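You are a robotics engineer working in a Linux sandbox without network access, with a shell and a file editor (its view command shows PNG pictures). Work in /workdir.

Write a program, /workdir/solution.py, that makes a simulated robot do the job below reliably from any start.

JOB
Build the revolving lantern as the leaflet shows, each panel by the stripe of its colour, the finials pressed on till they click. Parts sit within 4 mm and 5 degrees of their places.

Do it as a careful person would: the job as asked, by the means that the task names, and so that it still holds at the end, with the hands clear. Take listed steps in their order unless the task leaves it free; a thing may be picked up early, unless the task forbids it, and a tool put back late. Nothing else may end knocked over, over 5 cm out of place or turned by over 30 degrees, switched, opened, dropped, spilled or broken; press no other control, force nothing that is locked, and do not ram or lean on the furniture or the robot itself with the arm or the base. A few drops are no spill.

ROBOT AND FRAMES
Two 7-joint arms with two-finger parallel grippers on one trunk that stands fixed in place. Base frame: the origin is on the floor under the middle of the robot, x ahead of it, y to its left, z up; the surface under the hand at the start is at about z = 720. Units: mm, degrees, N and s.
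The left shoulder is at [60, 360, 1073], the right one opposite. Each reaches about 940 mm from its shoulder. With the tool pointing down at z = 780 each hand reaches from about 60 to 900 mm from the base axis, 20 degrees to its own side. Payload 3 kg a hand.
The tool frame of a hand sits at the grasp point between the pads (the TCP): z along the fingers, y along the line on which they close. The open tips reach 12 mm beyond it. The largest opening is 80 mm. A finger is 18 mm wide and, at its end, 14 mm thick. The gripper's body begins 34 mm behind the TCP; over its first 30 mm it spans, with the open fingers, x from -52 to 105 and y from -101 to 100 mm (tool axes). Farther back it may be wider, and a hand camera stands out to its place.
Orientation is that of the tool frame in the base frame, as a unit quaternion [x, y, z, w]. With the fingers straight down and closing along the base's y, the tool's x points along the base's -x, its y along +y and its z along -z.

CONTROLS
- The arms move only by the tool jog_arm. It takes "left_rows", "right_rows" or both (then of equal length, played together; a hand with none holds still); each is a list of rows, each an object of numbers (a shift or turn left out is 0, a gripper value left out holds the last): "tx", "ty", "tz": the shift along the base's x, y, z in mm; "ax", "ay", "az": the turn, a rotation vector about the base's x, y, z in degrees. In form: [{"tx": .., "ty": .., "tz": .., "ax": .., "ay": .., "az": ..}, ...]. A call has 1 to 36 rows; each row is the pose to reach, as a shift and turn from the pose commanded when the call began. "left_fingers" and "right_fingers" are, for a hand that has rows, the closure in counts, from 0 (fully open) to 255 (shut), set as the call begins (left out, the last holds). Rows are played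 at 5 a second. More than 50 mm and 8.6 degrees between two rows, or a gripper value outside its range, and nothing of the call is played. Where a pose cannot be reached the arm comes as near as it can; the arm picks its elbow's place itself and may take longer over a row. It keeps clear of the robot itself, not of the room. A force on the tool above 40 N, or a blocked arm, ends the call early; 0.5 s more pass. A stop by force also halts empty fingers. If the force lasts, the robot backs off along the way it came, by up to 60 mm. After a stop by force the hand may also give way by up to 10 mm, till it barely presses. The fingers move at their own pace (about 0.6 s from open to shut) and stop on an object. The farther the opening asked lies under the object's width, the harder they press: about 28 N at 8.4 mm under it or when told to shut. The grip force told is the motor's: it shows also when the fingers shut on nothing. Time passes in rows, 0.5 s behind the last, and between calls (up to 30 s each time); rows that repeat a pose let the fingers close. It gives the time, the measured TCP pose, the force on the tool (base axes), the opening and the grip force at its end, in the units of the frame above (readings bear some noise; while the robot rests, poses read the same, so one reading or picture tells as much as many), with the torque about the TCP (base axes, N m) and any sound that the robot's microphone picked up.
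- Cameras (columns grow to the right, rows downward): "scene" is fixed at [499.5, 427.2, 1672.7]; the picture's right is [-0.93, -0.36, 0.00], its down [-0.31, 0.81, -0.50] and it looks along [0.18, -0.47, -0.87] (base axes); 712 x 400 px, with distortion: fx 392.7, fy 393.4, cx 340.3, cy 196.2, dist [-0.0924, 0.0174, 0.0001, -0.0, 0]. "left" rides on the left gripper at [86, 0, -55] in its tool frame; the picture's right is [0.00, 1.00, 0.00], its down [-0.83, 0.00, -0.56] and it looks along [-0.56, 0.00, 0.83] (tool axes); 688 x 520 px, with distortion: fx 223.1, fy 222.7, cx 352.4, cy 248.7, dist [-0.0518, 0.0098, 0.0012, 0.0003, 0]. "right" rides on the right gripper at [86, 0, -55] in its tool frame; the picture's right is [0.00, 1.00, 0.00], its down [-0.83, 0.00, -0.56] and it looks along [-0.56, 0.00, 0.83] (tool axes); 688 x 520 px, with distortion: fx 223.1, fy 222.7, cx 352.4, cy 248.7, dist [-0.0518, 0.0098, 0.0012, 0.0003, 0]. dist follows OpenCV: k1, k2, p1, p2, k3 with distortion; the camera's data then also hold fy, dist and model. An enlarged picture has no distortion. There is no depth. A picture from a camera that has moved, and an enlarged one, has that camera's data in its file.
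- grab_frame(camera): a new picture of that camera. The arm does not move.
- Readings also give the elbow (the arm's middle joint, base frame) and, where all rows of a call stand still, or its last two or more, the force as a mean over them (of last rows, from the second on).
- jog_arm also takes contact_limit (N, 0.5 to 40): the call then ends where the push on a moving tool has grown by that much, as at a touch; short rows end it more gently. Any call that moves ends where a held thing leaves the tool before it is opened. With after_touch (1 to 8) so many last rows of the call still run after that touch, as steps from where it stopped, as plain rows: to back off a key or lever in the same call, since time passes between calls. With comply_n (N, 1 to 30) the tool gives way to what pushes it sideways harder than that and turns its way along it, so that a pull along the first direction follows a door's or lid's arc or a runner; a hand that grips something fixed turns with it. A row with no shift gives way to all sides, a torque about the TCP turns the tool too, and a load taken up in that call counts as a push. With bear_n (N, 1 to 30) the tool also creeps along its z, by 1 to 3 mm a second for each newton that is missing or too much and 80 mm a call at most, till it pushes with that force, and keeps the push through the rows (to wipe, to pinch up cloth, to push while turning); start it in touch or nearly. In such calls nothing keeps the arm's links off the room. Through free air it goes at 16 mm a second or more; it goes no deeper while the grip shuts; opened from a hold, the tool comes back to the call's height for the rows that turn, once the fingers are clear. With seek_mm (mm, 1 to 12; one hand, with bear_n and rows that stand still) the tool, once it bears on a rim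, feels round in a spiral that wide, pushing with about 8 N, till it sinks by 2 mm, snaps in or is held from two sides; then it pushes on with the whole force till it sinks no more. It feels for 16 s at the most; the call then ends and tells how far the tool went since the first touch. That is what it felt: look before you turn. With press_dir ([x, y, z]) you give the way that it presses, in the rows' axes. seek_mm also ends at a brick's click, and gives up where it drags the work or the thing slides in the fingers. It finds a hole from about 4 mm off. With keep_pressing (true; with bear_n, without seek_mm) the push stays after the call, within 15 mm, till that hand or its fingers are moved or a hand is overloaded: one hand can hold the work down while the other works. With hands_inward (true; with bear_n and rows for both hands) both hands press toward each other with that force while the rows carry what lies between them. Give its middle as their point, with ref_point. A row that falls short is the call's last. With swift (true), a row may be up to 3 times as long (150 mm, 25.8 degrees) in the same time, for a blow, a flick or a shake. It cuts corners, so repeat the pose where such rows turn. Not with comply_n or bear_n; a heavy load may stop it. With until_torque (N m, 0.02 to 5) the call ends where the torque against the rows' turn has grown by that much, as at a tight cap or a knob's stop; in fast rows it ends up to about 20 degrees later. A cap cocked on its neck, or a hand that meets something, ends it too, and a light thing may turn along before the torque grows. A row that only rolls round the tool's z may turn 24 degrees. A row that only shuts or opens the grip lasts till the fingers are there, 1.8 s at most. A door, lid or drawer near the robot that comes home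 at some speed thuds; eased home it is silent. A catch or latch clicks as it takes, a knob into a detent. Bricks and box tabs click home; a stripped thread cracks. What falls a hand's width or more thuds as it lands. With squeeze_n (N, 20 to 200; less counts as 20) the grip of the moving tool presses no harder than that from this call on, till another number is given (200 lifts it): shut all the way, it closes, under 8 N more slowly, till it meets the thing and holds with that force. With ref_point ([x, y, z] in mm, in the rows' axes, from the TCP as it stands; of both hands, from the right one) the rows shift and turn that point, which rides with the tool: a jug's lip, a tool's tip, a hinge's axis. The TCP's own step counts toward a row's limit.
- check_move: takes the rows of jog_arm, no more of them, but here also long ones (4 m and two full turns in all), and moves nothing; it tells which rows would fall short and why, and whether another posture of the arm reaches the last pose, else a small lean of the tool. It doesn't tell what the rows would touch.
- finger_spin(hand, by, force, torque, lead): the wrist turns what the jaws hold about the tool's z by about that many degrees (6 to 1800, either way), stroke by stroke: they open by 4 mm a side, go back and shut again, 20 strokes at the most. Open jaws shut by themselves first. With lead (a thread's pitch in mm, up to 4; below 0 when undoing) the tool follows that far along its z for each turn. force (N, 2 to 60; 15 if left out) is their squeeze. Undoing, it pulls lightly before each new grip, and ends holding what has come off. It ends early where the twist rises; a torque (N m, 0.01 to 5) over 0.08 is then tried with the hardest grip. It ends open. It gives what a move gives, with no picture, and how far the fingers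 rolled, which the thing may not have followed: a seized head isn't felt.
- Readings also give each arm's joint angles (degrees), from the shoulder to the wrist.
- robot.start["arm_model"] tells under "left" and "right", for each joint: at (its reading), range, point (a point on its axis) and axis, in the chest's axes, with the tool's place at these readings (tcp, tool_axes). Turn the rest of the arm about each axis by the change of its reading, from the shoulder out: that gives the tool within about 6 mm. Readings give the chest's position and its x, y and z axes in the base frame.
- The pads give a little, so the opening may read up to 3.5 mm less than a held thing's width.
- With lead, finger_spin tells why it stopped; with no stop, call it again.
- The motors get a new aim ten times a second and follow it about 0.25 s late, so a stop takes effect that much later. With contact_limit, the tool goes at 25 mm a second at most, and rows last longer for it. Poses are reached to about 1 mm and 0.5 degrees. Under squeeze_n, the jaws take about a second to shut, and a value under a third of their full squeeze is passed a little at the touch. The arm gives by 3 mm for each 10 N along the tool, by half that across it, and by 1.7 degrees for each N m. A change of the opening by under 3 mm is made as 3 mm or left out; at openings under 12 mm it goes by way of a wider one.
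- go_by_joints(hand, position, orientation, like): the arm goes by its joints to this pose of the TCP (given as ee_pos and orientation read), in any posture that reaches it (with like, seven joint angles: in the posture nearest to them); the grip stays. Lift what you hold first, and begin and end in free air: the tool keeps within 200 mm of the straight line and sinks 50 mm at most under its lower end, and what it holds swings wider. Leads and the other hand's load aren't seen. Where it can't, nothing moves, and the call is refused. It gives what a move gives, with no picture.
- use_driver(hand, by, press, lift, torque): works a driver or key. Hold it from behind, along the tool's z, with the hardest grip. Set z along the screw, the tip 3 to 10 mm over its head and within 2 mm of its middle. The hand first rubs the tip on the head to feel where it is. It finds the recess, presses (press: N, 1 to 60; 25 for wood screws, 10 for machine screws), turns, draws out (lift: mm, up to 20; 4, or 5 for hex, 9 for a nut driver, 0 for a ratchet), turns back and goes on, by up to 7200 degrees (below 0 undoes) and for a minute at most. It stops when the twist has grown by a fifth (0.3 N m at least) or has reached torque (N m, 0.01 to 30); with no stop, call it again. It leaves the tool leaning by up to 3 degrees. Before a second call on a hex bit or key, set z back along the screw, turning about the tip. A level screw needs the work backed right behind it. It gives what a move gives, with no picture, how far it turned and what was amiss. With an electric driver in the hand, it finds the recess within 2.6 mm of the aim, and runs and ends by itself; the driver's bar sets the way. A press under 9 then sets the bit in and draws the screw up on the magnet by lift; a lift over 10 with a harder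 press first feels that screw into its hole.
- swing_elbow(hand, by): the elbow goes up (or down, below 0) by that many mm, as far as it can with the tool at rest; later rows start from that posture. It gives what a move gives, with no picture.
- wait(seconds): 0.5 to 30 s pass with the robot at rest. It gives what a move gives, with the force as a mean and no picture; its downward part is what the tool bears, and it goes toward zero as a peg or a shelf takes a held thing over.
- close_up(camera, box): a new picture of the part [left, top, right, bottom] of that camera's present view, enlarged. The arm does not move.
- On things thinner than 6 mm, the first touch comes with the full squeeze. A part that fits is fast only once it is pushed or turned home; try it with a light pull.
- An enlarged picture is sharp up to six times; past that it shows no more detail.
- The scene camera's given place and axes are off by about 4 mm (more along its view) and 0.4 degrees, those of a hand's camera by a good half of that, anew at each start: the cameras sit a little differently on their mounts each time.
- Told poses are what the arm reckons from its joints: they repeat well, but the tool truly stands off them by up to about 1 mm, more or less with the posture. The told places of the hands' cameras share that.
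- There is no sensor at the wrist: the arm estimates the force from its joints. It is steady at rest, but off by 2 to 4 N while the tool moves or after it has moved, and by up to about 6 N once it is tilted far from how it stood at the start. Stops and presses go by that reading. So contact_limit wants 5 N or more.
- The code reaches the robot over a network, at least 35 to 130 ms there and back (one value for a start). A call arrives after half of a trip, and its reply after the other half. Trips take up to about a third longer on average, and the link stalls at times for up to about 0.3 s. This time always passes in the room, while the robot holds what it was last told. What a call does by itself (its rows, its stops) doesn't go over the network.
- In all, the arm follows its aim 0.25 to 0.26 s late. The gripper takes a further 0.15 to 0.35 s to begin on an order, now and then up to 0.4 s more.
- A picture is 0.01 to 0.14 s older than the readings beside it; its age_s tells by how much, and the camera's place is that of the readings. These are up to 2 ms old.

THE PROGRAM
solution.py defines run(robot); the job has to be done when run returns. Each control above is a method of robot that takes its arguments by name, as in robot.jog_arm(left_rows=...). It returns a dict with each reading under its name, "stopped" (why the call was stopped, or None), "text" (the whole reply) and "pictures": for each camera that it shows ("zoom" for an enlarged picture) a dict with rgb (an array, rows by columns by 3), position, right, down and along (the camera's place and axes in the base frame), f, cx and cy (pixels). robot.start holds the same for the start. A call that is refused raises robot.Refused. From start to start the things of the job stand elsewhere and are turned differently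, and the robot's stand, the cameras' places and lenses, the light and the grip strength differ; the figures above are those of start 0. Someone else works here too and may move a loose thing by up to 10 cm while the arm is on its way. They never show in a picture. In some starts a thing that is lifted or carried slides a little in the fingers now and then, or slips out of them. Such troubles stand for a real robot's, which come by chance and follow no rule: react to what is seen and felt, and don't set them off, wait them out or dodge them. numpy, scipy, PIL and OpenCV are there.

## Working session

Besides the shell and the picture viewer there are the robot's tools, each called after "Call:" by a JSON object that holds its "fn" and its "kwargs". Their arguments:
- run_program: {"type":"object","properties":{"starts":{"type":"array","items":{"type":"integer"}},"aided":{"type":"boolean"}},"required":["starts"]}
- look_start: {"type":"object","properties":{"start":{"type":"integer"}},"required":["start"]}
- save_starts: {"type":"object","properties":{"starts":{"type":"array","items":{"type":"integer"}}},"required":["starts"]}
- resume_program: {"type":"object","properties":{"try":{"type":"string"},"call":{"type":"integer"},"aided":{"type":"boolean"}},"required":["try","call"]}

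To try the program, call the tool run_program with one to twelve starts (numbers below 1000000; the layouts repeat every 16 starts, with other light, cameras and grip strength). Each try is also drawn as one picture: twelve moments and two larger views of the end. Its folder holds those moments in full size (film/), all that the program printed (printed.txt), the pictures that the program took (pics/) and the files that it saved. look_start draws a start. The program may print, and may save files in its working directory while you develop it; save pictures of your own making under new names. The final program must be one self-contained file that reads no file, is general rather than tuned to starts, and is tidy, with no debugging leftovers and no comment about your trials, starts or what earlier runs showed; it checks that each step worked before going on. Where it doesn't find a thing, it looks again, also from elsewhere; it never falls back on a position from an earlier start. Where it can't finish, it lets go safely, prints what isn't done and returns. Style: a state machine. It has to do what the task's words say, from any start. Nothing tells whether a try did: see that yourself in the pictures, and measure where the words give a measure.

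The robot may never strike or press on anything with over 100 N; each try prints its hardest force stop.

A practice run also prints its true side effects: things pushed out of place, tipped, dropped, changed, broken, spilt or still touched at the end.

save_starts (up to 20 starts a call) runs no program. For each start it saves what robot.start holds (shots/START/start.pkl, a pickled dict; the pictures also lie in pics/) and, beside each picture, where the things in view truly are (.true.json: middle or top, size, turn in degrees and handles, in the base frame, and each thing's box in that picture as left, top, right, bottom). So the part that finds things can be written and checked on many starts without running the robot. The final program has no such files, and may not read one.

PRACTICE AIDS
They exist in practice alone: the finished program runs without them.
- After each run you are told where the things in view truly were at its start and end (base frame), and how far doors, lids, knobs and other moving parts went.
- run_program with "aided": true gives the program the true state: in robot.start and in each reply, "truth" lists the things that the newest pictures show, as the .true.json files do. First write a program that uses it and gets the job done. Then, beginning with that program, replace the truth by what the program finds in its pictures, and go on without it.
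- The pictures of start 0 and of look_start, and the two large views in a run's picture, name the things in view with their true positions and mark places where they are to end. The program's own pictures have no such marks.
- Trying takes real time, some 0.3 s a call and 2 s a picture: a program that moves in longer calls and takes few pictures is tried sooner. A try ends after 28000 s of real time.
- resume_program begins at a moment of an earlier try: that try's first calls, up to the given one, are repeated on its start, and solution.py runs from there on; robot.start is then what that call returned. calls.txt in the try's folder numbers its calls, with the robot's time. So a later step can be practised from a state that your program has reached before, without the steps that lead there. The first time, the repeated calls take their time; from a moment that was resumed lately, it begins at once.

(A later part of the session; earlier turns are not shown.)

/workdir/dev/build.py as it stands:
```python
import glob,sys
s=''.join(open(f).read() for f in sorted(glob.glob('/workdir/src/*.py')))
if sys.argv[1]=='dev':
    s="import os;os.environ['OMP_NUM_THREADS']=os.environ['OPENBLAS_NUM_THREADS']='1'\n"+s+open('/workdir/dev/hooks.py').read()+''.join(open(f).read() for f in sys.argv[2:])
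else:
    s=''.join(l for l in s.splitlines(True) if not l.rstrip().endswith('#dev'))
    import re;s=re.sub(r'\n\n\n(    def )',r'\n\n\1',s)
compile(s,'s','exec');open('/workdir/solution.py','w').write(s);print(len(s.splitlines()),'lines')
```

Call:
{"fn": "resume_program", "kwargs": {"try": "019_start40", "call": 44}}

```text
start 40: the program ran to its end; ended at 1382 s after 532 calls; force stops 0; side effects: none; picture: runs/020_start40/film.png
truly, at the start (base frame, mm): lantern post middle [665.0, 320.0, 811.0], turned -90.0 degrees; red lantern panel middle [832.0, -255.0, 791.0], turned -90.0 degrees; lantern post middle [665.0, 270.0, 811.0], turned -90.0 degrees; yellow lantern panel middle [767.0, -255.0, 791.0], turned -90.0 degrees; lantern post middle [665.0, 220.0, 811.0], turned -90.0 degrees; red lantern panel middle [767.0, -392.0, 791.0], turned -90.0 degrees; lantern post middle [665.0, 170.0, 811.0], turned -90.0 degrees; yellow lantern panel middle [832.0, -392.0, 791.0], turned -90.0 degrees; battery tea light middle [893.0, -170.0, 749.0], turned 147.0 degrees; battery tea light middle [592.0, -330.0, 737.0], turned -40.0 degrees; lantern spindle middle [665.0, 370.0, 791.0], turned -90.0 degrees; carp carousel middle [692.0, -198.0, 766.0], turned 61.0 degrees; lantern crown middle [810.0, 240.0, 744.0], turned -90.0 degrees; gilt finial middle [687.0, 43.0, 741.0], turned 126.0 degrees; gilt finial middle [660.0, -18.0, 741.0], turned 165.0 degrees; gilt finial middle [660.0, -60.0, 744.0], turned -90.0 degrees
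truly, at the end (base frame, mm): lantern post middle [696.0, -89.0, 819.0], turned -90.0 degrees; red lantern panel middle [696.0, -32.0, 819.0], turned -91.0 degrees; lantern post middle [697.0, 27.0, 819.0], turned 1.0 degrees; yellow lantern panel middle [754.0, -89.0, 819.0], turned 180.0 degrees; lantern post middle [813.0, -89.0, 819.0], turned -179.0 degrees; red lantern panel middle [812.0, -31.0, 819.0], turned -90.0 degrees; lantern post middle [813.0, 27.0, 819.0], turned -179.0 degrees; yellow lantern panel middle [755.0, 27.0, 819.0], turned 0.0 degrees; battery tea light middle [755.0, -63.0, 771.0], turned 87.0 degrees; battery tea light middle [754.0, -1.0, 771.0], turned -15.0 degrees; lantern spindle middle [755.0, -31.0, 798.0], turned -73.0 degrees; carp carousel middle [754.0, -31.0, 838.0], turned 56.0 degrees; lantern crown middle [754.0, -31.0, 884.0], turned -91.0 degrees; gilt finial middle [697.0, 26.0, 901.0], turned -113.0 degrees; gilt finial middle [813.0, 27.0, 901.0], turned 165.0 degrees; gilt finial middle [813.0, -89.0, 901.0], turned -135.0 degrees
Trouble: the fingers met something on the way to a finial.
Trouble: the fingers met something on the way to a red panel.
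Trouble: no finial can be brought to its place.
Trouble: no finial can be brought to its place.
Trouble: no finial can be brought to its place.
Trouble: no finial can be brought to its place.
Trouble: no finial can be brought to its place.
Trouble: no finial can be brought to its place.
Trouble: no finial can be brought to its place.
Trouble: no finial can be brought to its place.
Trouble: no finial can be brought to its place.
Not in place: finial.
```

```bash
cd /workdir && grep -E "task|PRINT|around|found|push|unblock|aside" runs/020_start40/log.txt | cut -c1-150 | awk '!/unblock|no finial/ || c++<3'
```

```text
#44 task finial [-140.9  -76.7    8.3] tilt 85 left c16.3 to [-182.2  139.9    3. ] tilt 14 z [-3.4 -5.4 -7.7] [ 5.2  0.  -8.6] t=0 real=11 cpu=11
#48 PRINT Trouble: the fingers met something on the way to a finial.
#59 found finial [-140.   -76.5    6.8] tilt 84
#70 around red panel [  23.  -225.3   59.3] tilt 2 q 0.63 n 2
#70 around yellow panel [ -42.4 -225.4   58.4] tilt 2 q 0.72 n 2
#70 around carousel [-116.  -169.9   33.2] tilt 0 q 0.05 n 2
#70 around tea light [  84.1 -140.4   14.8] tilt 0 q 0.81 n 2
#70 around tea light [-218.1 -301.3    4.5] tilt 0 q 0.83 n 2
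#70 around finial [-179.7 -221.6   11.8] tilt 1 q 0.85 n 2
#70 around finial [-150.5   12.     8.6] tilt 87 q 0.83 n 2
#70 around finial [-122.7   73.4    7.5] tilt 88 q 0.83 n 2
#70 around finial [-140.5  -76.9    7.2] tilt 85 q 0.83 n 2
#79 found carousel [ -39.5 -122.9   32.3] tilt 1
#79 task finial [-149.5   12.     9.4] tilt 87 left c10.4 to [-182.6 -160.1    2. ] tilt 8 z [-1.4 -3.4 -9.3] [ 8.1  2.2 -5.4] t=157 real=127 cpu=40
#91 aside finial [-182.1 -159.7   12.2] tilt 0 q 0.57 off [ 0.3  0.3 -2.3]
#91 task finial [-123.    73.     7.3] tilt 88 left c14.0 to [-182.2  139.9    2.2] tilt 8 z [ 2.9  2.6 -9.2] [ 5.9  5.9 -5.4] t=207 real=187 cpu=58
#104 aside finial [-183.8  138.9   12.4] tilt 0 q 0.65 off [-1.7 -1.2 -2.2]
#104 task base [-0.  -0.2 14. ] tilt 1 right c3.1 to [-58.   0.   0.] tilt 1 z [ 3.4  0.1 -9.4] [ 3.4  0.1 -9.4] t=252 real=239 cpu=74
#111 push off [-68.5   0.1   2.2] way [-56.9   0.1   0. ] F [ 7.1 -2.7  8.7]
#117 task tea light [-218.4 -299.8    4.6] tilt 1 right c2.3 to [-55.6  29.9  21.6] tilt 0 z [ 1.7  0.  -9.9] [ 1.5  0.9 -9.8] t=295 real=303 cpu=94
#141 unblock
#141 task red panel [  21.7 -225.7   58.6] tilt 2 right c5.6 to [ -13.2 -275.2    0.2] tilt 12 z [ -0.3   0.  -10. ] [ 2.1  0.  -9.8] t=342 real=389 c
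#162 found red panel [ -29.8 -279.3   54.5] tilt 18
#171 found yellow panel [ -48.5 -225.7   54.8] tilt 4
#171 task tea light [  83.4 -141.3   15.4] tilt 0 right c10.8 to [-56.7 -32.5  21.8] tilt 0 z [ 5.  -0.1 -8.6] [ 2.5 -4.3 -8.7] t=415 real=508 cpu=150
#190 task spindle [-143.7  399.6   57.9] tilt 0 left c1.8 to [-54.4  -1.5   8. ] tilt 0 z [ 2.3 -2.5 -9.4] [ 3.  -1.7 -9.4] t=468 real=588 cpu=172
#216 task carousel [ -39.5 -122.9   32.3] tilt 1 right c1.1 to [-55.2  -1.5  71.7] tilt 0 z [ -0.1  -0.  -10. ] [  0.   0. -10.] t=518 real=678 cpu=19
#243 task post [-145.6  199.8   78.4] tilt 0 left c2.8 to [ 2.7 56.1  8.2] tilt 0 z [ 0.2  3.4 -9.4] [ 3.4  0.  -9.4] t=573 real=780 cpu=215
#269 task post [-144.6  249.5   78.4] tilt 0 right c3.1 to [  3.3 -60.    6.1] tilt 0 z [-0.   5.  -8.7] [ 5.  -0.  -8.7] t=628 real=898 cpu=239
#297 task post [-142.7  299.5   79. ] tilt 0 left c1.7 to [-113.    57.2    6.4] tilt 0 z [ -0.  -0. -10.] [ -0.   0. -10.] t=689 real=1026 cpu=264
#301 task post [-144.5  298.3   78. ] tilt 0 left c1.6 to [-113.    57.2    6.4] tilt 0 z [  0.   0. -10.] [ -0.   0. -10.] t=723 real=1079 cpu=287
#326 task post [-144.5  350.1   78.4] tilt 0 left c1.1 to [-113.2  -59.8    7.5] tilt 0 z [ 1.7  0.1 -9.9] [ 1.8 -0.  -9.8] t=773 real=1187 cpu=314
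#352 task red panel [ -43.5 -362.7   58.3] tilt 2 right c7.6 to [ 3.3 -2.3 28. ] tilt 0 z [-0.3  5.  -8.6] [ 0.1  5.  -8.6] t=833 real=1301 cpu=334
#356 PRINT Trouble: the fingers met something on the way to a red panel.
#367 found red panel [ -49.1 -362.8   56.7] tilt 5
#375 around red panel [ -30.8 -279.2   54.3] tilt 18 q 0.64 n 2
#375 around red panel [ -47.7 -362.6   56.3] tilt 4 q 0.63 n 2
#375 around yellow panel [  23.  -363.1   58. ] tilt 3 q 0.66 n 2
#375 around yellow panel [ -48.4 -225.6   53.9] tilt 4 q 0.79 n 2
#375 around finial [-179.9 -221.3   12.2] tilt 1 q 0.82 n 2
#375 around finial [-182.  -159.5   12. ] tilt 1 q 0.85 n 2
#375 task red panel [ -49.1 -362.8   56.7] tilt 5 right c10.6 to [ 3.3 -2.3 28. ] tilt 0 z [ 0.7  5.  -8.6] [ 0.1  5.  -8.6] t=883 real=1392 cpu=358
#401 task yellow panel [  20.9 -363.2   58.4] tilt 2 right c3.8 to [-55.5  55.8  27.2] tilt 0 z [-0.3 -1.7 -9.8] [ 1.7  0.  -9.9] t=940 real=1528 cpu=
#429 task red panel [ -29.8 -279.3   54.5] tilt 18 right c3.5 to [-113.8   -1.1   27.5] tilt 0 z [ 3.1 -0.  -9.5] [ -0.   0. -10.] t=1008 real=1656 cp
#456 task yellow panel [ -48.5 -225.7   54.8] tilt 4 right c1.6 to [-55.2 -60.1  27.6] tilt 0 z [  0.7   0.  -10. ] [ -0.   0. -10.] t=1068 real=1768 
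#483 task crown [  0.4 269.9  10.6] tilt 0 left c2.0 to [-55.6  -1.5 147.5] tilt 0 z [ -0.  -0. -10.] [  0.   0. -10.] t=1126 real=1903 cpu=443
#505 task finial [-182.1 -159.7   12.2] tilt 0 left c1.6 to [  3.2  55.7 155. ] tilt 0 z [ 2.5 -0.7 -9.7] [ 2.4 -0.9 -9.7] t=1182 real=1994 cpu=468
#527 task finial [-180.5 -221.2   12.6] tilt 0 right c0.9 to [  1.8 -59.4 155.3] tilt 0 z [ 1.7  0.2 -9.9] [ 1.7  0.3 -9.8] t=1234 real=2081 cpu=488
#550 task finial [-183.8  138.9   12.4] tilt 0 left c0.4 to [-113.8   57.3  155.3] tilt 0 z [ -0.  -0. -10.] [  0.   0. -10.] t=1289 real=2182 cpu=508
#574 unblock
#574 PRINT Trouble: no finial can be brought to its place.
#576 PRINT Not in place: finial.
```

View /workdir/runs/020_start40/film.png

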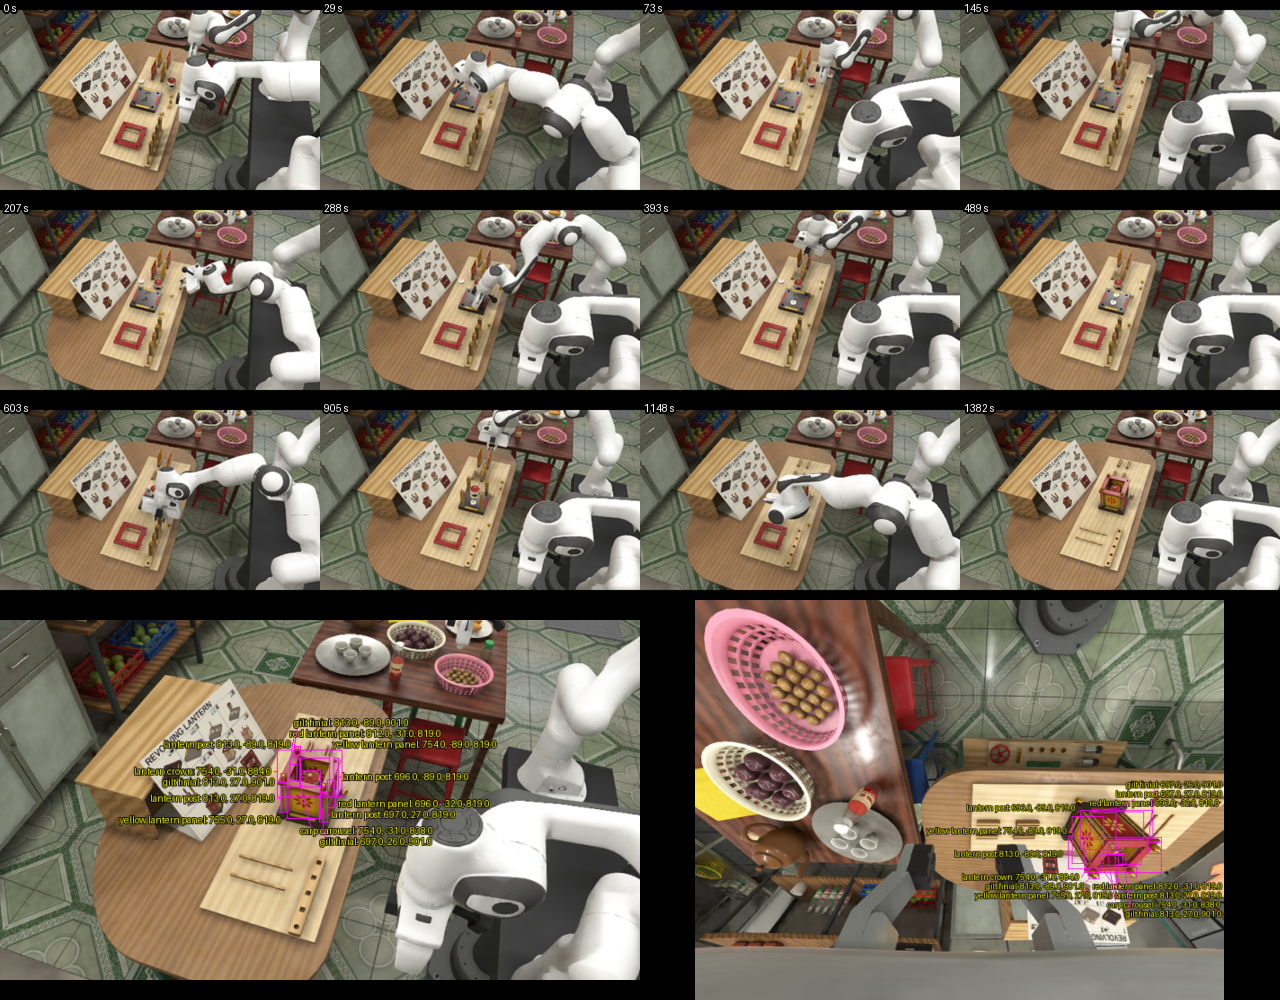

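```bash
cd /workdir && python dev/build.py dev dev/droptest.py
```

```text
2502 lines
```

Call:
{"fn": "run_program", "kwargs": {"starts": [100,101,102,103,104,105,106,107,108,109,110,111]}}

```text
start 100: the program ran to its end; ended at 253 s after 148 calls; force stops 0; side effects: none; picture: runs/021_start100/film.png
truly, at the start (base frame, mm): lantern post middle [615.0, 170.0, 811.0], turned -90.0 degrees; red lantern panel middle [782.0, -405.0, 791.0], turned -90.0 degrees; lantern post middle [615.0, 120.0, 811.0], turned -90.0 degrees; yellow lantern panel middle [717.0, -405.0, 791.0], turned -90.0 degrees; lantern post middle [615.0, 70.0, 811.0], turned -90.0 degrees; red lantern panel middle [717.0, -542.0, 791.0], turned -90.0 degrees; lantern post middle [615.0, 20.0, 811.0], turned -90.0 degrees; yellow lantern panel middle [782.0, -542.0, 791.0], turned -90.0 degrees; battery tea light middle [832.0, -421.0, 749.0], turned 36.0 degrees; battery tea light middle [696.0, -626.0, 737.0], turned 173.0 degrees; lantern spindle middle [615.0, 220.0, 791.0], turned -90.0 degrees; carp carousel middle [627.0, -342.0, 766.0], turned -83.0 degrees; lantern crown middle [760.0, 90.0, 744.0], turned -90.0 degrees; gilt finial middle [610.0, -90.0, 744.0], turned -90.0 degrees; gilt finial middle [610.0, -150.0, 744.0], turned -90.0 degrees; gilt finial middle [640.0, -192.0, 741.0], turned 117.0 degrees
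truly, at the end (base frame, mm): lantern post middle [615.0, 170.0, 811.0], turned -90.0 degrees; red lantern panel middle [782.0, -405.0, 791.0], turned -90.0 degrees; lantern post middle [702.0, -238.0, 819.0], turned 3.0 degrees; yellow lantern panel middle [717.0, -405.0, 791.0], turned -90.0 degrees; lantern post middle [615.0, 70.0, 811.0], turned -90.0 degrees; red lantern panel middle [717.0, -542.0, 791.0], turned -90.0 degrees; lantern post middle [615.0, 20.0, 811.0], turned -90.0 degrees; yellow lantern panel middle [782.0, -542.0, 791.0], turned -90.0 degrees; battery tea light middle [832.0, -421.0, 749.0], turned 36.0 degrees; battery tea light middle [696.0, -626.0, 737.0], turned 173.0 degrees; lantern spindle middle [615.0, 220.0, 791.0], turned -90.0 degrees; carp carousel middle [627.0, -342.0, 766.0], turned -83.0 degrees; lantern crown middle [760.0, 90.0, 744.0], turned -90.0 degrees; gilt finial middle [608.0, -91.0, 744.0], turned -90.0 degrees; gilt finial middle [610.0, -150.0, 744.0], turned -90.0 degrees; gilt finial middle [640.0, -192.0, 741.0], turned 117.0 degrees
TEST post
Trouble: DROP 1 at [-145.  301.  154.].
RECOVERED 1
Trouble: DROP 2 at [-103.  207.  270.].
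RECOVERED 2
Trouble: DROP 3 at [-83.  80. 123.].
RECOVERED 3
The lantern is built.

start 101: the program ran to its end; ended at 317 s after 161 calls; force stops 0; side effects: none; picture: runs/021_start101/film.png
truly, at the start (base frame, mm): lantern post middle [665.0, 170.0, 811.0], turned -90.0 degrees; red lantern panel middle [832.0, -405.0, 791.0], turned -90.0 degrees; lantern post middle [665.0, 120.0, 811.0], turned -90.0 degrees; yellow lantern panel middle [767.0, -405.0, 791.0], turned -90.0 degrees; lantern post middle [665.0, 70.0, 811.0], turned -90.0 degrees; red lantern panel middle [767.0, -542.0, 791.0], turned -90.0 degrees; lantern post middle [665.0, 20.0, 811.0], turned -90.0 degrees; yellow lantern panel middle [832.0, -542.0, 791.0], turned -90.0 degrees; battery tea light middle [588.0, -459.0, 737.0], turned 42.0 degrees; battery tea light middle [899.0, -432.0, 749.0], turned 109.0 degrees; lantern spindle middle [665.0, 220.0, 791.0], turned -90.0 degrees; carp carousel middle [700.0, -565.0, 766.0], turned 77.0 degrees; lantern crown middle [810.0, 90.0, 744.0], turned -90.0 degrees; gilt finial middle [673.0, -137.0, 741.0], turned -117.0 degrees; gilt finial middle [686.0, -196.0, 741.0], turned -146.0 degrees; gilt finial middle [699.0, -226.0, 741.0], turned 102.0 degrees
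truly, at the end (base frame, mm): lantern post middle [665.0, 170.0, 811.0], turned -90.0 degrees; red lantern panel middle [832.0, -405.0, 791.0], turned -90.0 degrees; lantern post middle [665.0, 120.0, 811.0], turned -90.0 degrees; yellow lantern panel middle [767.0, -405.0, 791.0], turned -90.0 degrees; lantern post middle [751.0, -238.0, 819.0], turned -90.0 degrees; red lantern panel middle [767.0, -542.0, 791.0], turned -90.0 degrees; lantern post middle [665.0, 20.0, 811.0], turned -90.0 degrees; yellow lantern panel middle [832.0, -542.0, 791.0], turned -90.0 degrees; battery tea light middle [588.0, -459.0, 737.0], turned 42.0 degrees; battery tea light middle [899.0, -432.0, 749.0], turned 109.0 degrees; lantern spindle middle [665.0, 220.0, 791.0], turned -90.0 degrees; carp carousel middle [700.0, -565.0, 766.0], turned 77.0 degrees; lantern crown middle [810.0, 90.0, 744.0], turned -90.0 degrees; gilt finial middle [673.0, -137.0, 741.0], turned -117.0 degrees; gilt finial middle [686.0, -196.0, 741.0], turned -146.0 degrees; gilt finial middle [699.0, -226.0, 741.0], turned 102.0 degrees
TEST post
Trouble: DROP 1 at [-144.  247.  276.].
RECOVERED 1
Trouble: DROP 2 at [-62. -15. 273.].
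RECOVERED 2
Trouble: DROP 3 at [ 12.  27. 210.].
RECOVERED 3
Trouble: the right hand finds no way to [ 420. -470. 1120.].
The lantern is built.

start 102: the program ran to its end; ended at 272 s after 164 calls; force stops 0; side effects: none; picture: runs/021_start102/film.png
truly, at the start (base frame, mm): lantern post middle [665.0, 220.0, 811.0], turned -90.0 degrees; red lantern panel middle [832.0, -355.0, 791.0], turned -90.0 degrees; lantern post middle [665.0, 170.0, 811.0], turned -90.0 degrees; yellow lantern panel middle [767.0, -355.0, 791.0], turned -90.0 degrees; lantern post middle [665.0, 120.0, 811.0], turned -90.0 degrees; red lantern panel middle [767.0, -492.0, 791.0], turned -90.0 degrees; lantern post middle [665.0, 70.0, 811.0], turned -90.0 degrees; yellow lantern panel middle [832.0, -492.0, 791.0], turned -90.0 degrees; battery tea light middle [649.0, -518.0, 749.0], turned 78.0 degrees; battery tea light middle [596.0, -171.0, 743.0], turned 168.0 degrees; lantern spindle middle [665.0, 270.0, 791.0], turned -90.0 degrees; carp carousel middle [898.0, -436.0, 766.0], turned -44.0 degrees; lantern crown middle [810.0, 140.0, 744.0], turned -90.0 degrees; gilt finial middle [660.0, -40.0, 744.0], turned -90.0 degrees; gilt finial middle [705.0, -124.0, 741.0], turned 121.0 degrees; gilt finial middle [660.0, -160.0, 744.0], turned -90.0 degrees
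truly, at the end (base frame, mm): lantern post middle [665.0, 220.0, 811.0], turned -90.0 degrees; red lantern panel middle [832.0, -355.0, 791.0], turned -90.0 degrees; lantern post middle [665.0, 170.0, 811.0], turned -90.0 degrees; yellow lantern panel middle [767.0, -355.0, 791.0], turned -90.0 degrees; lantern post middle [665.0, 120.0, 811.0], turned -90.0 degrees; red lantern panel middle [767.0, -492.0, 791.0], turned -90.0 degrees; lantern post middle [665.0, 70.0, 811.0], turned -90.0 degrees; yellow lantern panel middle [832.0, -492.0, 791.0], turned -90.0 degrees; battery tea light middle [649.0, -518.0, 749.0], turned 78.0 degrees; battery tea light middle [596.0, -171.0, 743.0], turned 168.0 degrees; lantern spindle middle [810.0, -130.0, 798.0], turned 49.0 degrees; carp carousel middle [898.0, -436.0, 766.0], turned -44.0 degrees; lantern crown middle [810.0, 140.0, 744.0], turned -90.0 degrees; gilt finial middle [660.0, -40.0, 744.0], turned -90.0 degrees; gilt finial middle [712.0, -146.0, 741.0], turned -71.0 degrees; gilt finial middle [660.0, -160.0, 744.0], turned -90.0 degrees
TEST spindle
Trouble: DROP 1 at [ 12.  40. 238.].
RECOVERED 1
Trouble: DROP 2 at [-137.   28.  155.].
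RECOVERED 2
Trouble: DROP 3 at [-113.   33.  173.].
RECOVERED 3
The lantern is built.

start 103: the program ran to its end; ended at 381 s after 199 calls; force stops 0; side effects: none; picture: runs/021_start103/film.png
truly, at the start (base frame, mm): lantern post middle [615.0, 270.0, 811.0], turned -90.0 degrees; red lantern panel middle [782.0, -305.0, 791.0], turned -90.0 degrees; lantern post middle [615.0, 220.0, 811.0], turned -90.0 degrees; yellow lantern panel middle [717.0, -305.0, 791.0], turned -90.0 degrees; lantern post middle [615.0, 170.0, 811.0], turned -90.0 degrees; red lantern panel middle [717.0, -442.0, 791.0], turned -90.0 degrees; lantern post middle [615.0, 120.0, 811.0], turned -90.0 degrees; yellow lantern panel middle [782.0, -442.0, 791.0], turned -90.0 degrees; battery tea light middle [571.0, 66.0, 749.0], turned -75.0 degrees; battery tea light middle [835.0, -358.0, 749.0], turned 132.0 degrees; lantern spindle middle [615.0, 320.0, 791.0], turned -90.0 degrees; carp carousel middle [566.0, -509.0, 761.0], turned -76.0 degrees; lantern crown middle [760.0, 190.0, 744.0], turned -90.0 degrees; gilt finial middle [639.0, 13.0, 741.0], turned 105.0 degrees; gilt finial middle [635.0, -54.0, 741.0], turned 59.0 degrees; gilt finial middle [610.0, -110.0, 744.0], turned -90.0 degrees
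truly, at the end (base frame, mm): lantern post middle [615.0, 270.0, 811.0], turned -90.0 degrees; red lantern panel middle [782.0, -305.0, 791.0], turned -90.0 degrees; lantern post middle [615.0, 228.0, 811.0], turned -90.0 degrees; yellow lantern panel middle [717.0, -305.0, 791.0], turned -90.0 degrees; lantern post middle [702.0, -138.0, 819.0], turned 2.0 degrees; red lantern panel middle [717.0, -442.0, 791.0], turned -90.0 degrees; lantern post middle [615.0, 120.0, 811.0], turned -90.0 degrees; yellow lantern panel middle [782.0, -442.0, 791.0], turned -90.0 degrees; battery tea light middle [571.0, 66.0, 749.0], turned -75.0 degrees; battery tea light middle [835.0, -358.0, 749.0], turned 132.0 degrees; lantern spindle middle [615.0, 320.0, 791.0], turned -90.0 degrees; carp carousel middle [566.0, -509.0, 760.0], turned -76.0 degrees; lantern crown middle [760.0, 190.0, 744.0], turned -90.0 degrees; gilt finial middle [639.0, 13.0, 741.0], turned 105.0 degrees; gilt finial middle [635.0, -54.0, 741.0], turned 59.0 degrees; gilt finial middle [610.0, -110.0, 744.0], turned -90.0 degrees
TEST post
Trouble: DROP 1 at [-144.  251.  152.].
RECOVERED 1
Trouble: DROP 2 at [-145.  251.  199.].
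RECOVERED 2
Trouble: DROP 3 at [-145.  249.  277.].
RECOVERED 3
The lantern is built.

start 104: the program ran to its end; ended at 154 s after 82 calls; force stops 0; side effects: none; picture: runs/021_start104/film.png
truly, at the start (base frame, mm): lantern post middle [665.0, 320.0, 811.0], turned -90.0 degrees; red lantern panel middle [832.0, -255.0, 791.0], turned -90.0 degrees; lantern post middle [665.0, 270.0, 811.0], turned -90.0 degrees; yellow lantern panel middle [767.0, -255.0, 791.0], turned -90.0 degrees; lantern post middle [665.0, 220.0, 811.0], turned -90.0 degrees; red lantern panel middle [767.0, -392.0, 791.0], turned -90.0 degrees; lantern post middle [665.0, 170.0, 811.0], turned -90.0 degrees; yellow lantern panel middle [832.0, -392.0, 791.0], turned -90.0 degrees; battery tea light middle [893.0, -170.0, 749.0], turned 147.0 degrees; battery tea light middle [592.0, -330.0, 737.0], turned -40.0 degrees; lantern spindle middle [665.0, 370.0, 791.0], turned -90.0 degrees; carp carousel middle [692.0, -198.0, 766.0], turned 61.0 degrees; lantern crown middle [810.0, 240.0, 744.0], turned -90.0 degrees; gilt finial middle [687.0, 43.0, 741.0], turned 126.0 degrees; gilt finial middle [660.0, -18.0, 741.0], turned 165.0 degrees; gilt finial middle [660.0, -60.0, 744.0], turned -90.0 degrees
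truly, at the end (base frame, mm): lantern post middle [665.0, 320.0, 811.0], turned -90.0 degrees; red lantern panel middle [832.0, -255.0, 791.0], turned -90.0 degrees; lantern post middle [665.0, 270.0, 811.0], turned -90.0 degrees; yellow lantern panel middle [767.0, -255.0, 791.0], turned -90.0 degrees; lantern post middle [665.0, 220.0, 811.0], turned -90.0 degrees; red lantern panel middle [767.0, -392.0, 791.0], turned -90.0 degrees; lantern post middle [665.0, 170.0, 811.0], turned -90.0 degrees; yellow lantern panel middle [832.0, -392.0, 791.0], turned -90.0 degrees; battery tea light middle [893.0, -170.0, 749.0], turned 147.0 degrees; battery tea light middle [592.0, -330.0, 737.0], turned -40.0 degrees; lantern spindle middle [717.0, 227.0, 738.0], turned 4.0 degrees; carp carousel middle [692.0, -198.0, 766.0], turned 61.0 degrees; lantern crown middle [810.0, 240.0, 744.0], turned -90.0 degrees; gilt finial middle [687.0, 43.0, 741.0], turned 126.0 degrees; gilt finial middle [660.0, -18.0, 741.0], turned 165.0 degrees; gilt finial middle [660.0, -60.0, 744.0], turned -90.0 degrees
TEST spindle
Trouble: DROP 1 at [-85. 331. 223.].
RECOVERED 1
Trouble: DROP 2 at [-73. 314. 119.].
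Trouble: no spindle can be brought to its place.
Trouble: no spindle can be brought to its place.
Trouble: no spindle can be brought to its place.
Trouble: no spindle can be brought to its place.
Trouble: no spindle can be brought to its place.
Trouble: no spindle can be brought to its place.
Trouble: no spindle can be brought to its place.
Trouble: no spindle can be brought to its place.
Not in place: spindle.

start 105: the program ran to its end; ended at 765 s after 366 calls; force stops 3, the hardest at 43 N; side effects: lantern post3 on the floor; picture: runs/021_start105/film.png
truly, at the start (base frame, mm): lantern post middle [665.0, 220.0, 811.0], turned -90.0 degrees; red lantern panel middle [832.0, -355.0, 791.0], turned -90.0 degrees; lantern post middle [665.0, 170.0, 811.0], turned -90.0 degrees; yellow lantern panel middle [767.0, -355.0, 791.0], turned -90.0 degrees; lantern post middle [665.0, 120.0, 811.0], turned -90.0 degrees; red lantern panel middle [767.0, -492.0, 791.0], turned -90.0 degrees; lantern post middle [665.0, 70.0, 811.0], turned -90.0 degrees; yellow lantern panel middle [832.0, -492.0, 791.0], turned -90.0 degrees; battery tea light middle [898.0, -261.0, 749.0], turned 175.0 degrees; battery tea light middle [588.0, -349.0, 737.0], turned 75.0 degrees; lantern spindle middle [665.0, 270.0, 791.0], turned -90.0 degrees; carp carousel middle [905.0, -477.0, 766.0], turned 30.0 degrees; lantern crown middle [810.0, 140.0, 744.0], turned -90.0 degrees; gilt finial middle [660.0, -40.0, 744.0], turned -90.0 degrees; gilt finial middle [660.0, -100.0, 744.0], turned -90.0 degrees; gilt finial middle [701.0, -129.0, 741.0], turned 115.0 degrees
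truly, at the end (base frame, mm): lantern post middle [665.0, 220.0, 811.0], turned -90.0 degrees; red lantern panel middle [832.0, -355.0, 791.0], turned -90.0 degrees; lantern post middle [665.0, 170.0, 811.0], turned -90.0 degrees; yellow lantern panel middle [767.0, -355.0, 791.0], turned -90.0 degrees; lantern post middle [665.0, 120.0, 811.0], turned -90.0 degrees; red lantern panel middle [767.0, -492.0, 791.0], turned -90.0 degrees; lantern post middle [414.0, 132.0, 9.0], turned -161.0 degrees; yellow lantern panel middle [832.0, -492.0, 791.0], turned -90.0 degrees; battery tea light middle [898.0, -261.0, 749.0], turned 175.0 degrees; battery tea light middle [588.0, -349.0, 737.0], turned 75.0 degrees; lantern spindle middle [665.0, 270.0, 791.0], turned -90.0 degrees; carp carousel middle [905.0, -477.0, 766.0], turned 30.0 degrees; lantern crown middle [810.0, 140.0, 744.0], turned -90.0 degrees; gilt finial middle [660.0, -40.0, 744.0], turned -90.0 degrees; gilt finial middle [655.0, -84.0, 744.0], turned -96.0 degrees; gilt finial middle [701.0, -129.0, 741.0], turned 109.0 degrees
TEST post
Trouble: DROP 1 at [-74.   6. 149.].
RECOVERED 1
Trouble: DROP 2 at [-113.    5.  167.].
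RECOVERED 2
Trouble: DROP 3 at [-190.  -15.  200.].
Trouble: the right hand was stopped: stopped in row 2 (right hand): the force on the tool passed its limit at 43 N (the readings are from after the stop); the commanded pose is now the measured one.
Trouble: the right hand was stopped: stopped in row 14 (right hand): the force on the tool passed its limit at 40 N (the readings are from after the stop); the commanded pose is now the measured one.
Trouble: the right hand was stopped: stopped in row 8 (right hand): the force on the tool passed its limit at 40 N (the readings are from after the stop); the commanded pose is now the measured one.
Trouble: a post is lost.
Trouble: a post is lost.
Not in place: post.

start 106: the program ran to its end; ended at 226 s after 142 calls; force stops 0; side effects: none; picture: runs/021_start106/film.png
truly, at the start (base frame, mm): lantern post middle [615.0, 170.0, 811.0], turned -90.0 degrees; red lantern panel middle [782.0, -405.0, 791.0], turned -90.0 degrees; lantern post middle [615.0, 120.0, 811.0], turned -90.0 degrees; yellow lantern panel middle [717.0, -405.0, 791.0], turned -90.0 degrees; lantern post middle [615.0, 70.0, 811.0], turned -90.0 degrees; red lantern panel middle [717.0, -542.0, 791.0], turned -90.0 degrees; lantern post middle [615.0, 20.0, 811.0], turned -90.0 degrees; yellow lantern panel middle [782.0, -542.0, 791.0], turned -90.0 degrees; battery tea light middle [547.0, -294.0, 743.0], turned 32.0 degrees; battery tea light middle [547.0, -460.0, 743.0], turned 32.0 degrees; lantern spindle middle [615.0, 220.0, 791.0], turned -90.0 degrees; carp carousel middle [585.0, -540.0, 766.0], turned -141.0 degrees; lantern crown middle [760.0, 90.0, 744.0], turned -90.0 degrees; gilt finial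 middle [626.0, -98.0, 741.0], turned 173.0 degrees; gilt finial middle [612.0, -168.0, 741.0], turned -135.0 degrees; gilt finial middle [618.0, -214.0, 741.0], turned 146.0 degrees
truly, at the end (base frame, mm): lantern post middle [615.0, 170.0, 811.0], turned -90.0 degrees; red lantern panel middle [782.0, -405.0, 791.0], turned -90.0 degrees; lantern post middle [702.0, -238.0, 819.0], turned 89.0 degrees; yellow lantern panel middle [717.0, -405.0, 791.0], turned -90.0 degrees; lantern post middle [615.0, 70.0, 811.0], turned -90.0 degrees; red lantern panel middle [717.0, -542.0, 791.0], turned -90.0 degrees; lantern post middle [615.0, 20.0, 811.0], turned -90.0 degrees; yellow lantern panel middle [782.0, -542.0, 791.0], turned -90.0 degrees; battery tea light middle [547.0, -294.0, 743.0], turned 32.0 degrees; battery tea light middle [547.0, -460.0, 743.0], turned 32.0 degrees; lantern spindle middle [615.0, 220.0, 791.0], turned -90.0 degrees; carp carousel middle [585.0, -540.0, 766.0], turned -141.0 degrees; lantern crown middle [760.0, 90.0, 744.0], turned -90.0 degrees; gilt finial middle [627.0, -98.0, 741.0], turned 176.0 degrees; gilt finial middle [612.0, -168.0, 741.0], turned -135.0 degrees; gilt finial middle [618.0, -214.0, 741.0], turned 146.0 degrees
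TEST post
Trouble: DROP 1 at [-107.  215.  269.].
RECOVERED 1
Trouble: DROP 2 at [-83. 129. 151.].
RECOVERED 2
Trouble: DROP 3 at [-74.  74. 146.].
RECOVERED 3
The lantern is built.

start 107: the program ran to its end; ended at 577 s after 283 calls; force stops 0; side effects: lantern lamp0 on the floor; picture: runs/021_start107/film.png
truly, at the start (base frame, mm): lantern post middle [615.0, 270.0, 811.0], turned -90.0 degrees; red lantern panel middle [782.0, -305.0, 791.0], turned -90.0 degrees; lantern post middle [615.0, 220.0, 811.0], turned -90.0 degrees; yellow lantern panel middle [717.0, -305.0, 791.0], turned -90.0 degrees; lantern post middle [615.0, 170.0, 811.0], turned -90.0 degrees; red lantern panel middle [717.0, -442.0, 791.0], turned -90.0 degrees; lantern post middle [615.0, 120.0, 811.0], turned -90.0 degrees; yellow lantern panel middle [782.0, -442.0, 791.0], turned -90.0 degrees; battery tea light middle [546.0, -45.0, 743.0], turned 79.0 degrees; battery tea light middle [697.0, -202.0, 749.0], turned -70.0 degrees; lantern spindle middle [615.0, 320.0, 791.0], turned -90.0 degrees; carp carousel middle [656.0, -532.0, 760.0], turned 51.0 degrees; lantern crown middle [760.0, 190.0, 744.0], turned -90.0 degrees; gilt finial middle [649.0, -3.0, 741.0], turned 162.0 degrees; gilt finial middle [610.0, -50.0, 744.0], turned -90.0 degrees; gilt finial middle [642.0, -64.0, 741.0], turned 87.0 degrees
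truly, at the end (base frame, mm): lantern post middle [610.0, 268.0, 811.0], turned -90.0 degrees; red lantern panel middle [781.0, -306.0, 791.0], turned -90.0 degrees; lantern post middle [610.0, 218.0, 811.0], turned -90.0 degrees; yellow lantern panel middle [726.0, -393.0, 789.0], turned 90.0 degrees; lantern post middle [611.0, 168.0, 811.0], turned -90.0 degrees; red lantern panel middle [711.0, -443.0, 791.0], turned -90.0 degrees; lantern post middle [700.0, -139.0, 819.0], turned -3.0 degrees; yellow lantern panel middle [778.0, -443.0, 791.0], turned -90.0 degrees; battery tea light middle [410.0, -157.0, 17.0], turned 77.0 degrees; battery tea light middle [695.0, -203.0, 749.0], turned -70.0 degrees; lantern spindle middle [610.0, 318.0, 791.0], turned -90.0 degrees; carp carousel middle [656.0, -532.0, 760.0], turned 51.0 degrees; lantern crown middle [756.0, 189.0, 744.0], turned -90.0 degrees; gilt finial middle [655.0, -7.0, 741.0], turned -72.0 degrees; gilt finial middle [549.0, -272.0, 729.0], turned -24.0 degrees; gilt finial middle [639.0, -66.0, 741.0], turned 89.0 degrees
TEST post
Trouble: DROP 1 at [-87.  51. 145.].
RECOVERED 1
Trouble: DROP 2 at [-183.   69.  160.].
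RECOVERED 2
Trouble: DROP 3 at [-161.   36.  127.].
RECOVERED 3
The lantern is built.

start 108: the program ran to its end; ended at 142 s after 70 calls; force stops 0; side effects: none; picture: runs/021_start108/film.png
truly, at the start (base frame, mm): lantern post middle [615.0, 170.0, 811.0], turned -90.0 degrees; red lantern panel middle [782.0, -405.0, 791.0], turned -90.0 degrees; lantern post middle [615.0, 120.0, 811.0], turned -90.0 degrees; yellow lantern panel middle [717.0, -405.0, 791.0], turned -90.0 degrees; lantern post middle [615.0, 70.0, 811.0], turned -90.0 degrees; red lantern panel middle [717.0, -542.0, 791.0], turned -90.0 degrees; lantern post middle [615.0, 20.0, 811.0], turned -90.0 degrees; yellow lantern panel middle [782.0, -542.0, 791.0], turned -90.0 degrees; battery tea light middle [562.0, -120.0, 749.0], turned 178.0 degrees; battery tea light middle [548.0, -239.0, 744.0], turned -28.0 degrees; lantern spindle middle [615.0, 220.0, 791.0], turned -90.0 degrees; carp carousel middle [838.0, -402.0, 766.0], turned -161.0 degrees; lantern crown middle [760.0, 90.0, 744.0], turned -90.0 degrees; gilt finial middle [637.0, -118.0, 741.0], turned -148.0 degrees; gilt finial middle [610.0, -150.0, 744.0], turned -90.0 degrees; gilt finial middle [649.0, -222.0, 741.0], turned 175.0 degrees
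truly, at the end (base frame, mm): lantern post middle [612.0, 178.0, 811.0], turned -90.0 degrees; red lantern panel middle [782.0, -405.0, 791.0], turned -90.0 degrees; lantern post middle [615.0, 120.0, 811.0], turned -90.0 degrees; yellow lantern panel middle [717.0, -405.0, 791.0], turned -90.0 degrees; lantern post middle [615.0, 70.0, 811.0], turned -90.0 degrees; red lantern panel middle [717.0, -542.0, 791.0], turned -90.0 degrees; lantern post middle [615.0, 20.0, 811.0], turned -90.0 degrees; yellow lantern panel middle [782.0, -542.0, 791.0], turned -90.0 degrees; battery tea light middle [562.0, -120.0, 749.0], turned 178.0 degrees; battery tea light middle [548.0, -239.0, 744.0], turned -28.0 degrees; lantern spindle middle [706.0, 259.0, 733.0], turned 153.0 degrees; carp carousel middle [838.0, -402.0, 766.0], turned -161.0 degrees; lantern crown middle [760.0, 90.0, 744.0], turned -90.0 degrees; gilt finial middle [637.0, -118.0, 741.0], turned -148.0 degrees; gilt finial middle [610.0, -150.0, 744.0], turned -90.0 degrees; gilt finial middle [649.0, -222.0, 741.0], turned 175.0 degrees
TEST spindle
Trouble: DROP 1 at [-133.  367.  275.].
Trouble: no spindle can be brought to its place.
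Trouble: no spindle can be brought to its place.
Trouble: no spindle can be brought to its place.
Trouble: no spindle can be brought to its place.
Trouble: no spindle can be brought to its place.
Trouble: no spindle can be brought to its place.
Trouble: no spindle can be brought to its place.
Trouble: no spindle can be brought to its place.
Not in place: spindle.

start 109: the program ran to its end; ended at 217 s after 138 calls; force stops 0; side effects: none; picture: runs/021_start109/film.png
truly, at the start (base frame, mm): lantern post middle [665.0, 270.0, 811.0], turned -90.0 degrees; red lantern panel middle [832.0, -305.0, 791.0], turned -90.0 degrees; lantern post middle [665.0, 220.0, 811.0], turned -90.0 degrees; yellow lantern panel middle [767.0, -305.0, 791.0], turned -90.0 degrees; lantern post middle [665.0, 170.0, 811.0], turned -90.0 degrees; red lantern panel middle [767.0, -442.0, 791.0], turned -90.0 degrees; lantern post middle [665.0, 120.0, 811.0], turned -90.0 degrees; yellow lantern panel middle [832.0, -442.0, 791.0], turned -90.0 degrees; battery tea light middle [617.0, -514.0, 743.0], turned -23.0 degrees; battery tea light middle [591.0, -291.0, 742.0], turned -6.0 degrees; lantern spindle middle [665.0, 320.0, 791.0], turned -90.0 degrees; carp carousel middle [708.0, -426.0, 766.0], turned 14.0 degrees; lantern crown middle [810.0, 190.0, 744.0], turned -90.0 degrees; gilt finial middle [661.0, -11.0, 741.0], turned -101.0 degrees; gilt finial middle [684.0, -47.0, 741.0], turned -163.0 degrees; gilt finial middle [660.0, -110.0, 744.0], turned -90.0 degrees
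truly, at the end (base frame, mm): lantern post middle [665.0, 270.0, 811.0], turned -90.0 degrees; red lantern panel middle [832.0, -305.0, 791.0], turned -90.0 degrees; lantern post middle [665.0, 220.0, 811.0], turned -90.0 degrees; yellow lantern panel middle [767.0, -305.0, 791.0], turned -90.0 degrees; lantern post middle [665.0, 170.0, 811.0], turned -90.0 degrees; red lantern panel middle [767.0, -442.0, 791.0], turned -90.0 degrees; lantern post middle [752.0, -138.0, 819.0], turned 92.0 degrees; yellow lantern panel middle [832.0, -442.0, 791.0], turned -90.0 degrees; battery tea light middle [617.0, -514.0, 743.0], turned -23.0 degrees; battery tea light middle [591.0, -291.0, 742.0], turned -6.0 degrees; lantern spindle middle [665.0, 320.0, 791.0], turned -90.0 degrees; carp carousel middle [708.0, -426.0, 766.0], turned 14.0 degrees; lantern crown middle [810.0, 190.0, 744.0], turned -90.0 degrees; gilt finial middle [661.0, -11.0, 741.0], turned -101.0 degrees; gilt finial middle [684.0, -47.0, 741.0], turned -163.0 degrees; gilt finial middle [660.0, -110.0, 744.0], turned -90.0 degrees
TEST post
Trouble: DROP 1 at [-73.  10. 152.].
RECOVERED 1
Trouble: DROP 2 at [-66. -19. 134.].
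RECOVERED 2
Trouble: DROP 3 at [-68. -53. 136.].
RECOVERED 3
The lantern is built.

start 110: the program ran to its end; ended at 173 s after 92 calls; force stops 0; side effects: none; picture: runs/021_start110/film.png
truly, at the start (base frame, mm): lantern post middle [665.0, 170.0, 811.0], turned -90.0 degrees; red lantern panel middle [832.0, -405.0, 791.0], turned -90.0 degrees; lantern post middle [665.0, 120.0, 811.0], turned -90.0 degrees; yellow lantern panel middle [767.0, -405.0, 791.0], turned -90.0 degrees; lantern post middle [665.0, 70.0, 811.0], turned -90.0 degrees; red lantern panel middle [767.0, -542.0, 791.0], turned -90.0 degrees; lantern post middle [665.0, 20.0, 811.0], turned -90.0 degrees; yellow lantern panel middle [832.0, -542.0, 791.0], turned -90.0 degrees; battery tea light middle [718.0, -402.0, 749.0], turned 44.0 degrees; battery tea light middle [693.0, -625.0, 737.0], turned -16.0 degrees; lantern spindle middle [665.0, 220.0, 791.0], turned -90.0 degrees; carp carousel middle [590.0, -440.0, 761.0], turned -172.0 degrees; lantern crown middle [810.0, 90.0, 744.0], turned -90.0 degrees; gilt finial middle [661.0, -85.0, 741.0], turned -128.0 degrees; gilt finial middle [707.0, -135.0, 741.0], turned -65.0 degrees; gilt finial middle [694.0, -259.0, 741.0], turned -104.0 degrees
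truly, at the end (base frame, mm): lantern post middle [665.0, 170.0, 811.0], turned -90.0 degrees; red lantern panel middle [832.0, -405.0, 791.0], turned -90.0 degrees; lantern post middle [780.0, -224.0, 769.0], turned -158.0 degrees; yellow lantern panel middle [767.0, -405.0, 791.0], turned -90.0 degrees; lantern post middle [665.0, 70.0, 811.0], turned -90.0 degrees; red lantern panel middle [767.0, -542.0, 791.0], turned -90.0 degrees; lantern post middle [665.0, 20.0, 811.0], turned -90.0 degrees; yellow lantern panel middle [832.0, -542.0, 791.0], turned -90.0 degrees; battery tea light middle [718.0, -402.0, 749.0], turned 44.0 degrees; battery tea light middle [693.0, -625.0, 737.0], turned -16.0 degrees; lantern spindle middle [665.0, 220.0, 791.0], turned -90.0 degrees; carp carousel middle [590.0, -440.0, 761.0], turned -172.0 degrees; lantern crown middle [810.0, 90.0, 744.0], turned -90.0 degrees; gilt finial middle [661.0, -85.0, 741.0], turned -128.0 degrees; gilt finial middle [707.0, -135.0, 741.0], turned -65.0 degrees; gilt finial middle [694.0, -259.0, 741.0], turned -104.0 degrees
TEST post
Trouble: DROP 1 at [-61.  35. 275.].
Trouble: no post can be brought to its place.
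Trouble: no post can be brought to its place.
Trouble: no post can be brought to its place.
Trouble: no post can be brought to its place.
Trouble: no post can be brought to its place.
Trouble: no post can be brought to its place.
Trouble: no post can be brought to its place.
Trouble: no post can be brought to its place.
Not in place: post.

start 111: the program ran to its end; ended at 125 s after 58 calls; force stops 0; side effects: none; picture: runs/021_start111/film.png
truly, at the start (base frame, mm): lantern post middle [665.0, 270.0, 811.0], turned -90.0 degrees; red lantern panel middle [832.0, -305.0, 791.0], turned -90.0 degrees; lantern post middle [665.0, 220.0, 811.0], turned -90.0 degrees; yellow lantern panel middle [767.0, -305.0, 791.0], turned -90.0 degrees; lantern post middle [665.0, 170.0, 811.0], turned -90.0 degrees; red lantern panel middle [767.0, -442.0, 791.0], turned -90.0 degrees; lantern post middle [665.0, 120.0, 811.0], turned -90.0 degrees; yellow lantern panel middle [832.0, -442.0, 791.0], turned -90.0 degrees; battery tea light middle [638.0, -217.0, 749.0], turned -88.0 degrees; battery tea light middle [850.0, -533.0, 737.0], turned -2.0 degrees; lantern spindle middle [665.0, 320.0, 791.0], turned -90.0 degrees; carp carousel middle [701.0, -536.0, 754.0], turned 130.0 degrees; lantern crown middle [810.0, 190.0, 744.0], turned -90.0 degrees; gilt finial middle [699.0, 17.0, 741.0], turned -137.0 degrees; gilt finial middle [658.0, -2.0, 741.0], turned 172.0 degrees; gilt finial middle [660.0, -110.0, 744.0], turned -90.0 degrees
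truly, at the end (base frame, mm): lantern post middle [665.0, 270.0, 811.0], turned -90.0 degrees; red lantern panel middle [832.0, -305.0, 791.0], turned -90.0 degrees; lantern post middle [665.0, 220.0, 811.0], turned -90.0 degrees; yellow lantern panel middle [767.0, -305.0, 791.0], turned -90.0 degrees; lantern post middle [665.0, 170.0, 811.0], turned -90.0 degrees; red lantern panel middle [767.0, -442.0, 791.0], turned -90.0 degrees; lantern post middle [665.0, 120.0, 811.0], turned -90.0 degrees; yellow lantern panel middle [832.0, -442.0, 791.0], turned -90.0 degrees; battery tea light middle [753.0, -235.0, 749.0], turned -34.0 degrees; battery tea light middle [850.0, -533.0, 737.0], turned -2.0 degrees; lantern spindle middle [665.0, 320.0, 791.0], turned -90.0 degrees; carp carousel middle [701.0, -536.0, 754.0], turned 130.0 degrees; lantern crown middle [810.0, 190.0, 744.0], turned -90.0 degrees; gilt finial middle [699.0, 17.0, 741.0], turned -137.0 degrees; gilt finial middle [658.0, -2.0, 741.0], turned 172.0 degrees; gilt finial middle [660.0, -110.0, 744.0], turned -90.0 degrees
TEST tea light
Trouble: DROP 1 at [-47. -92. 121.].
Trouble: no tea light can be brought to its place.
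Trouble: no tea light can be brought to its place.
Trouble: no tea light can be brought to its place.
Trouble: no tea light can be brought to its place.
Trouble: no tea light can be brought to its place.
Trouble: no tea light can be brought to its place.
Trouble: no tea light can be brought to its place.
Trouble: no tea light can be brought to its place.
Not in place: tea light.
```

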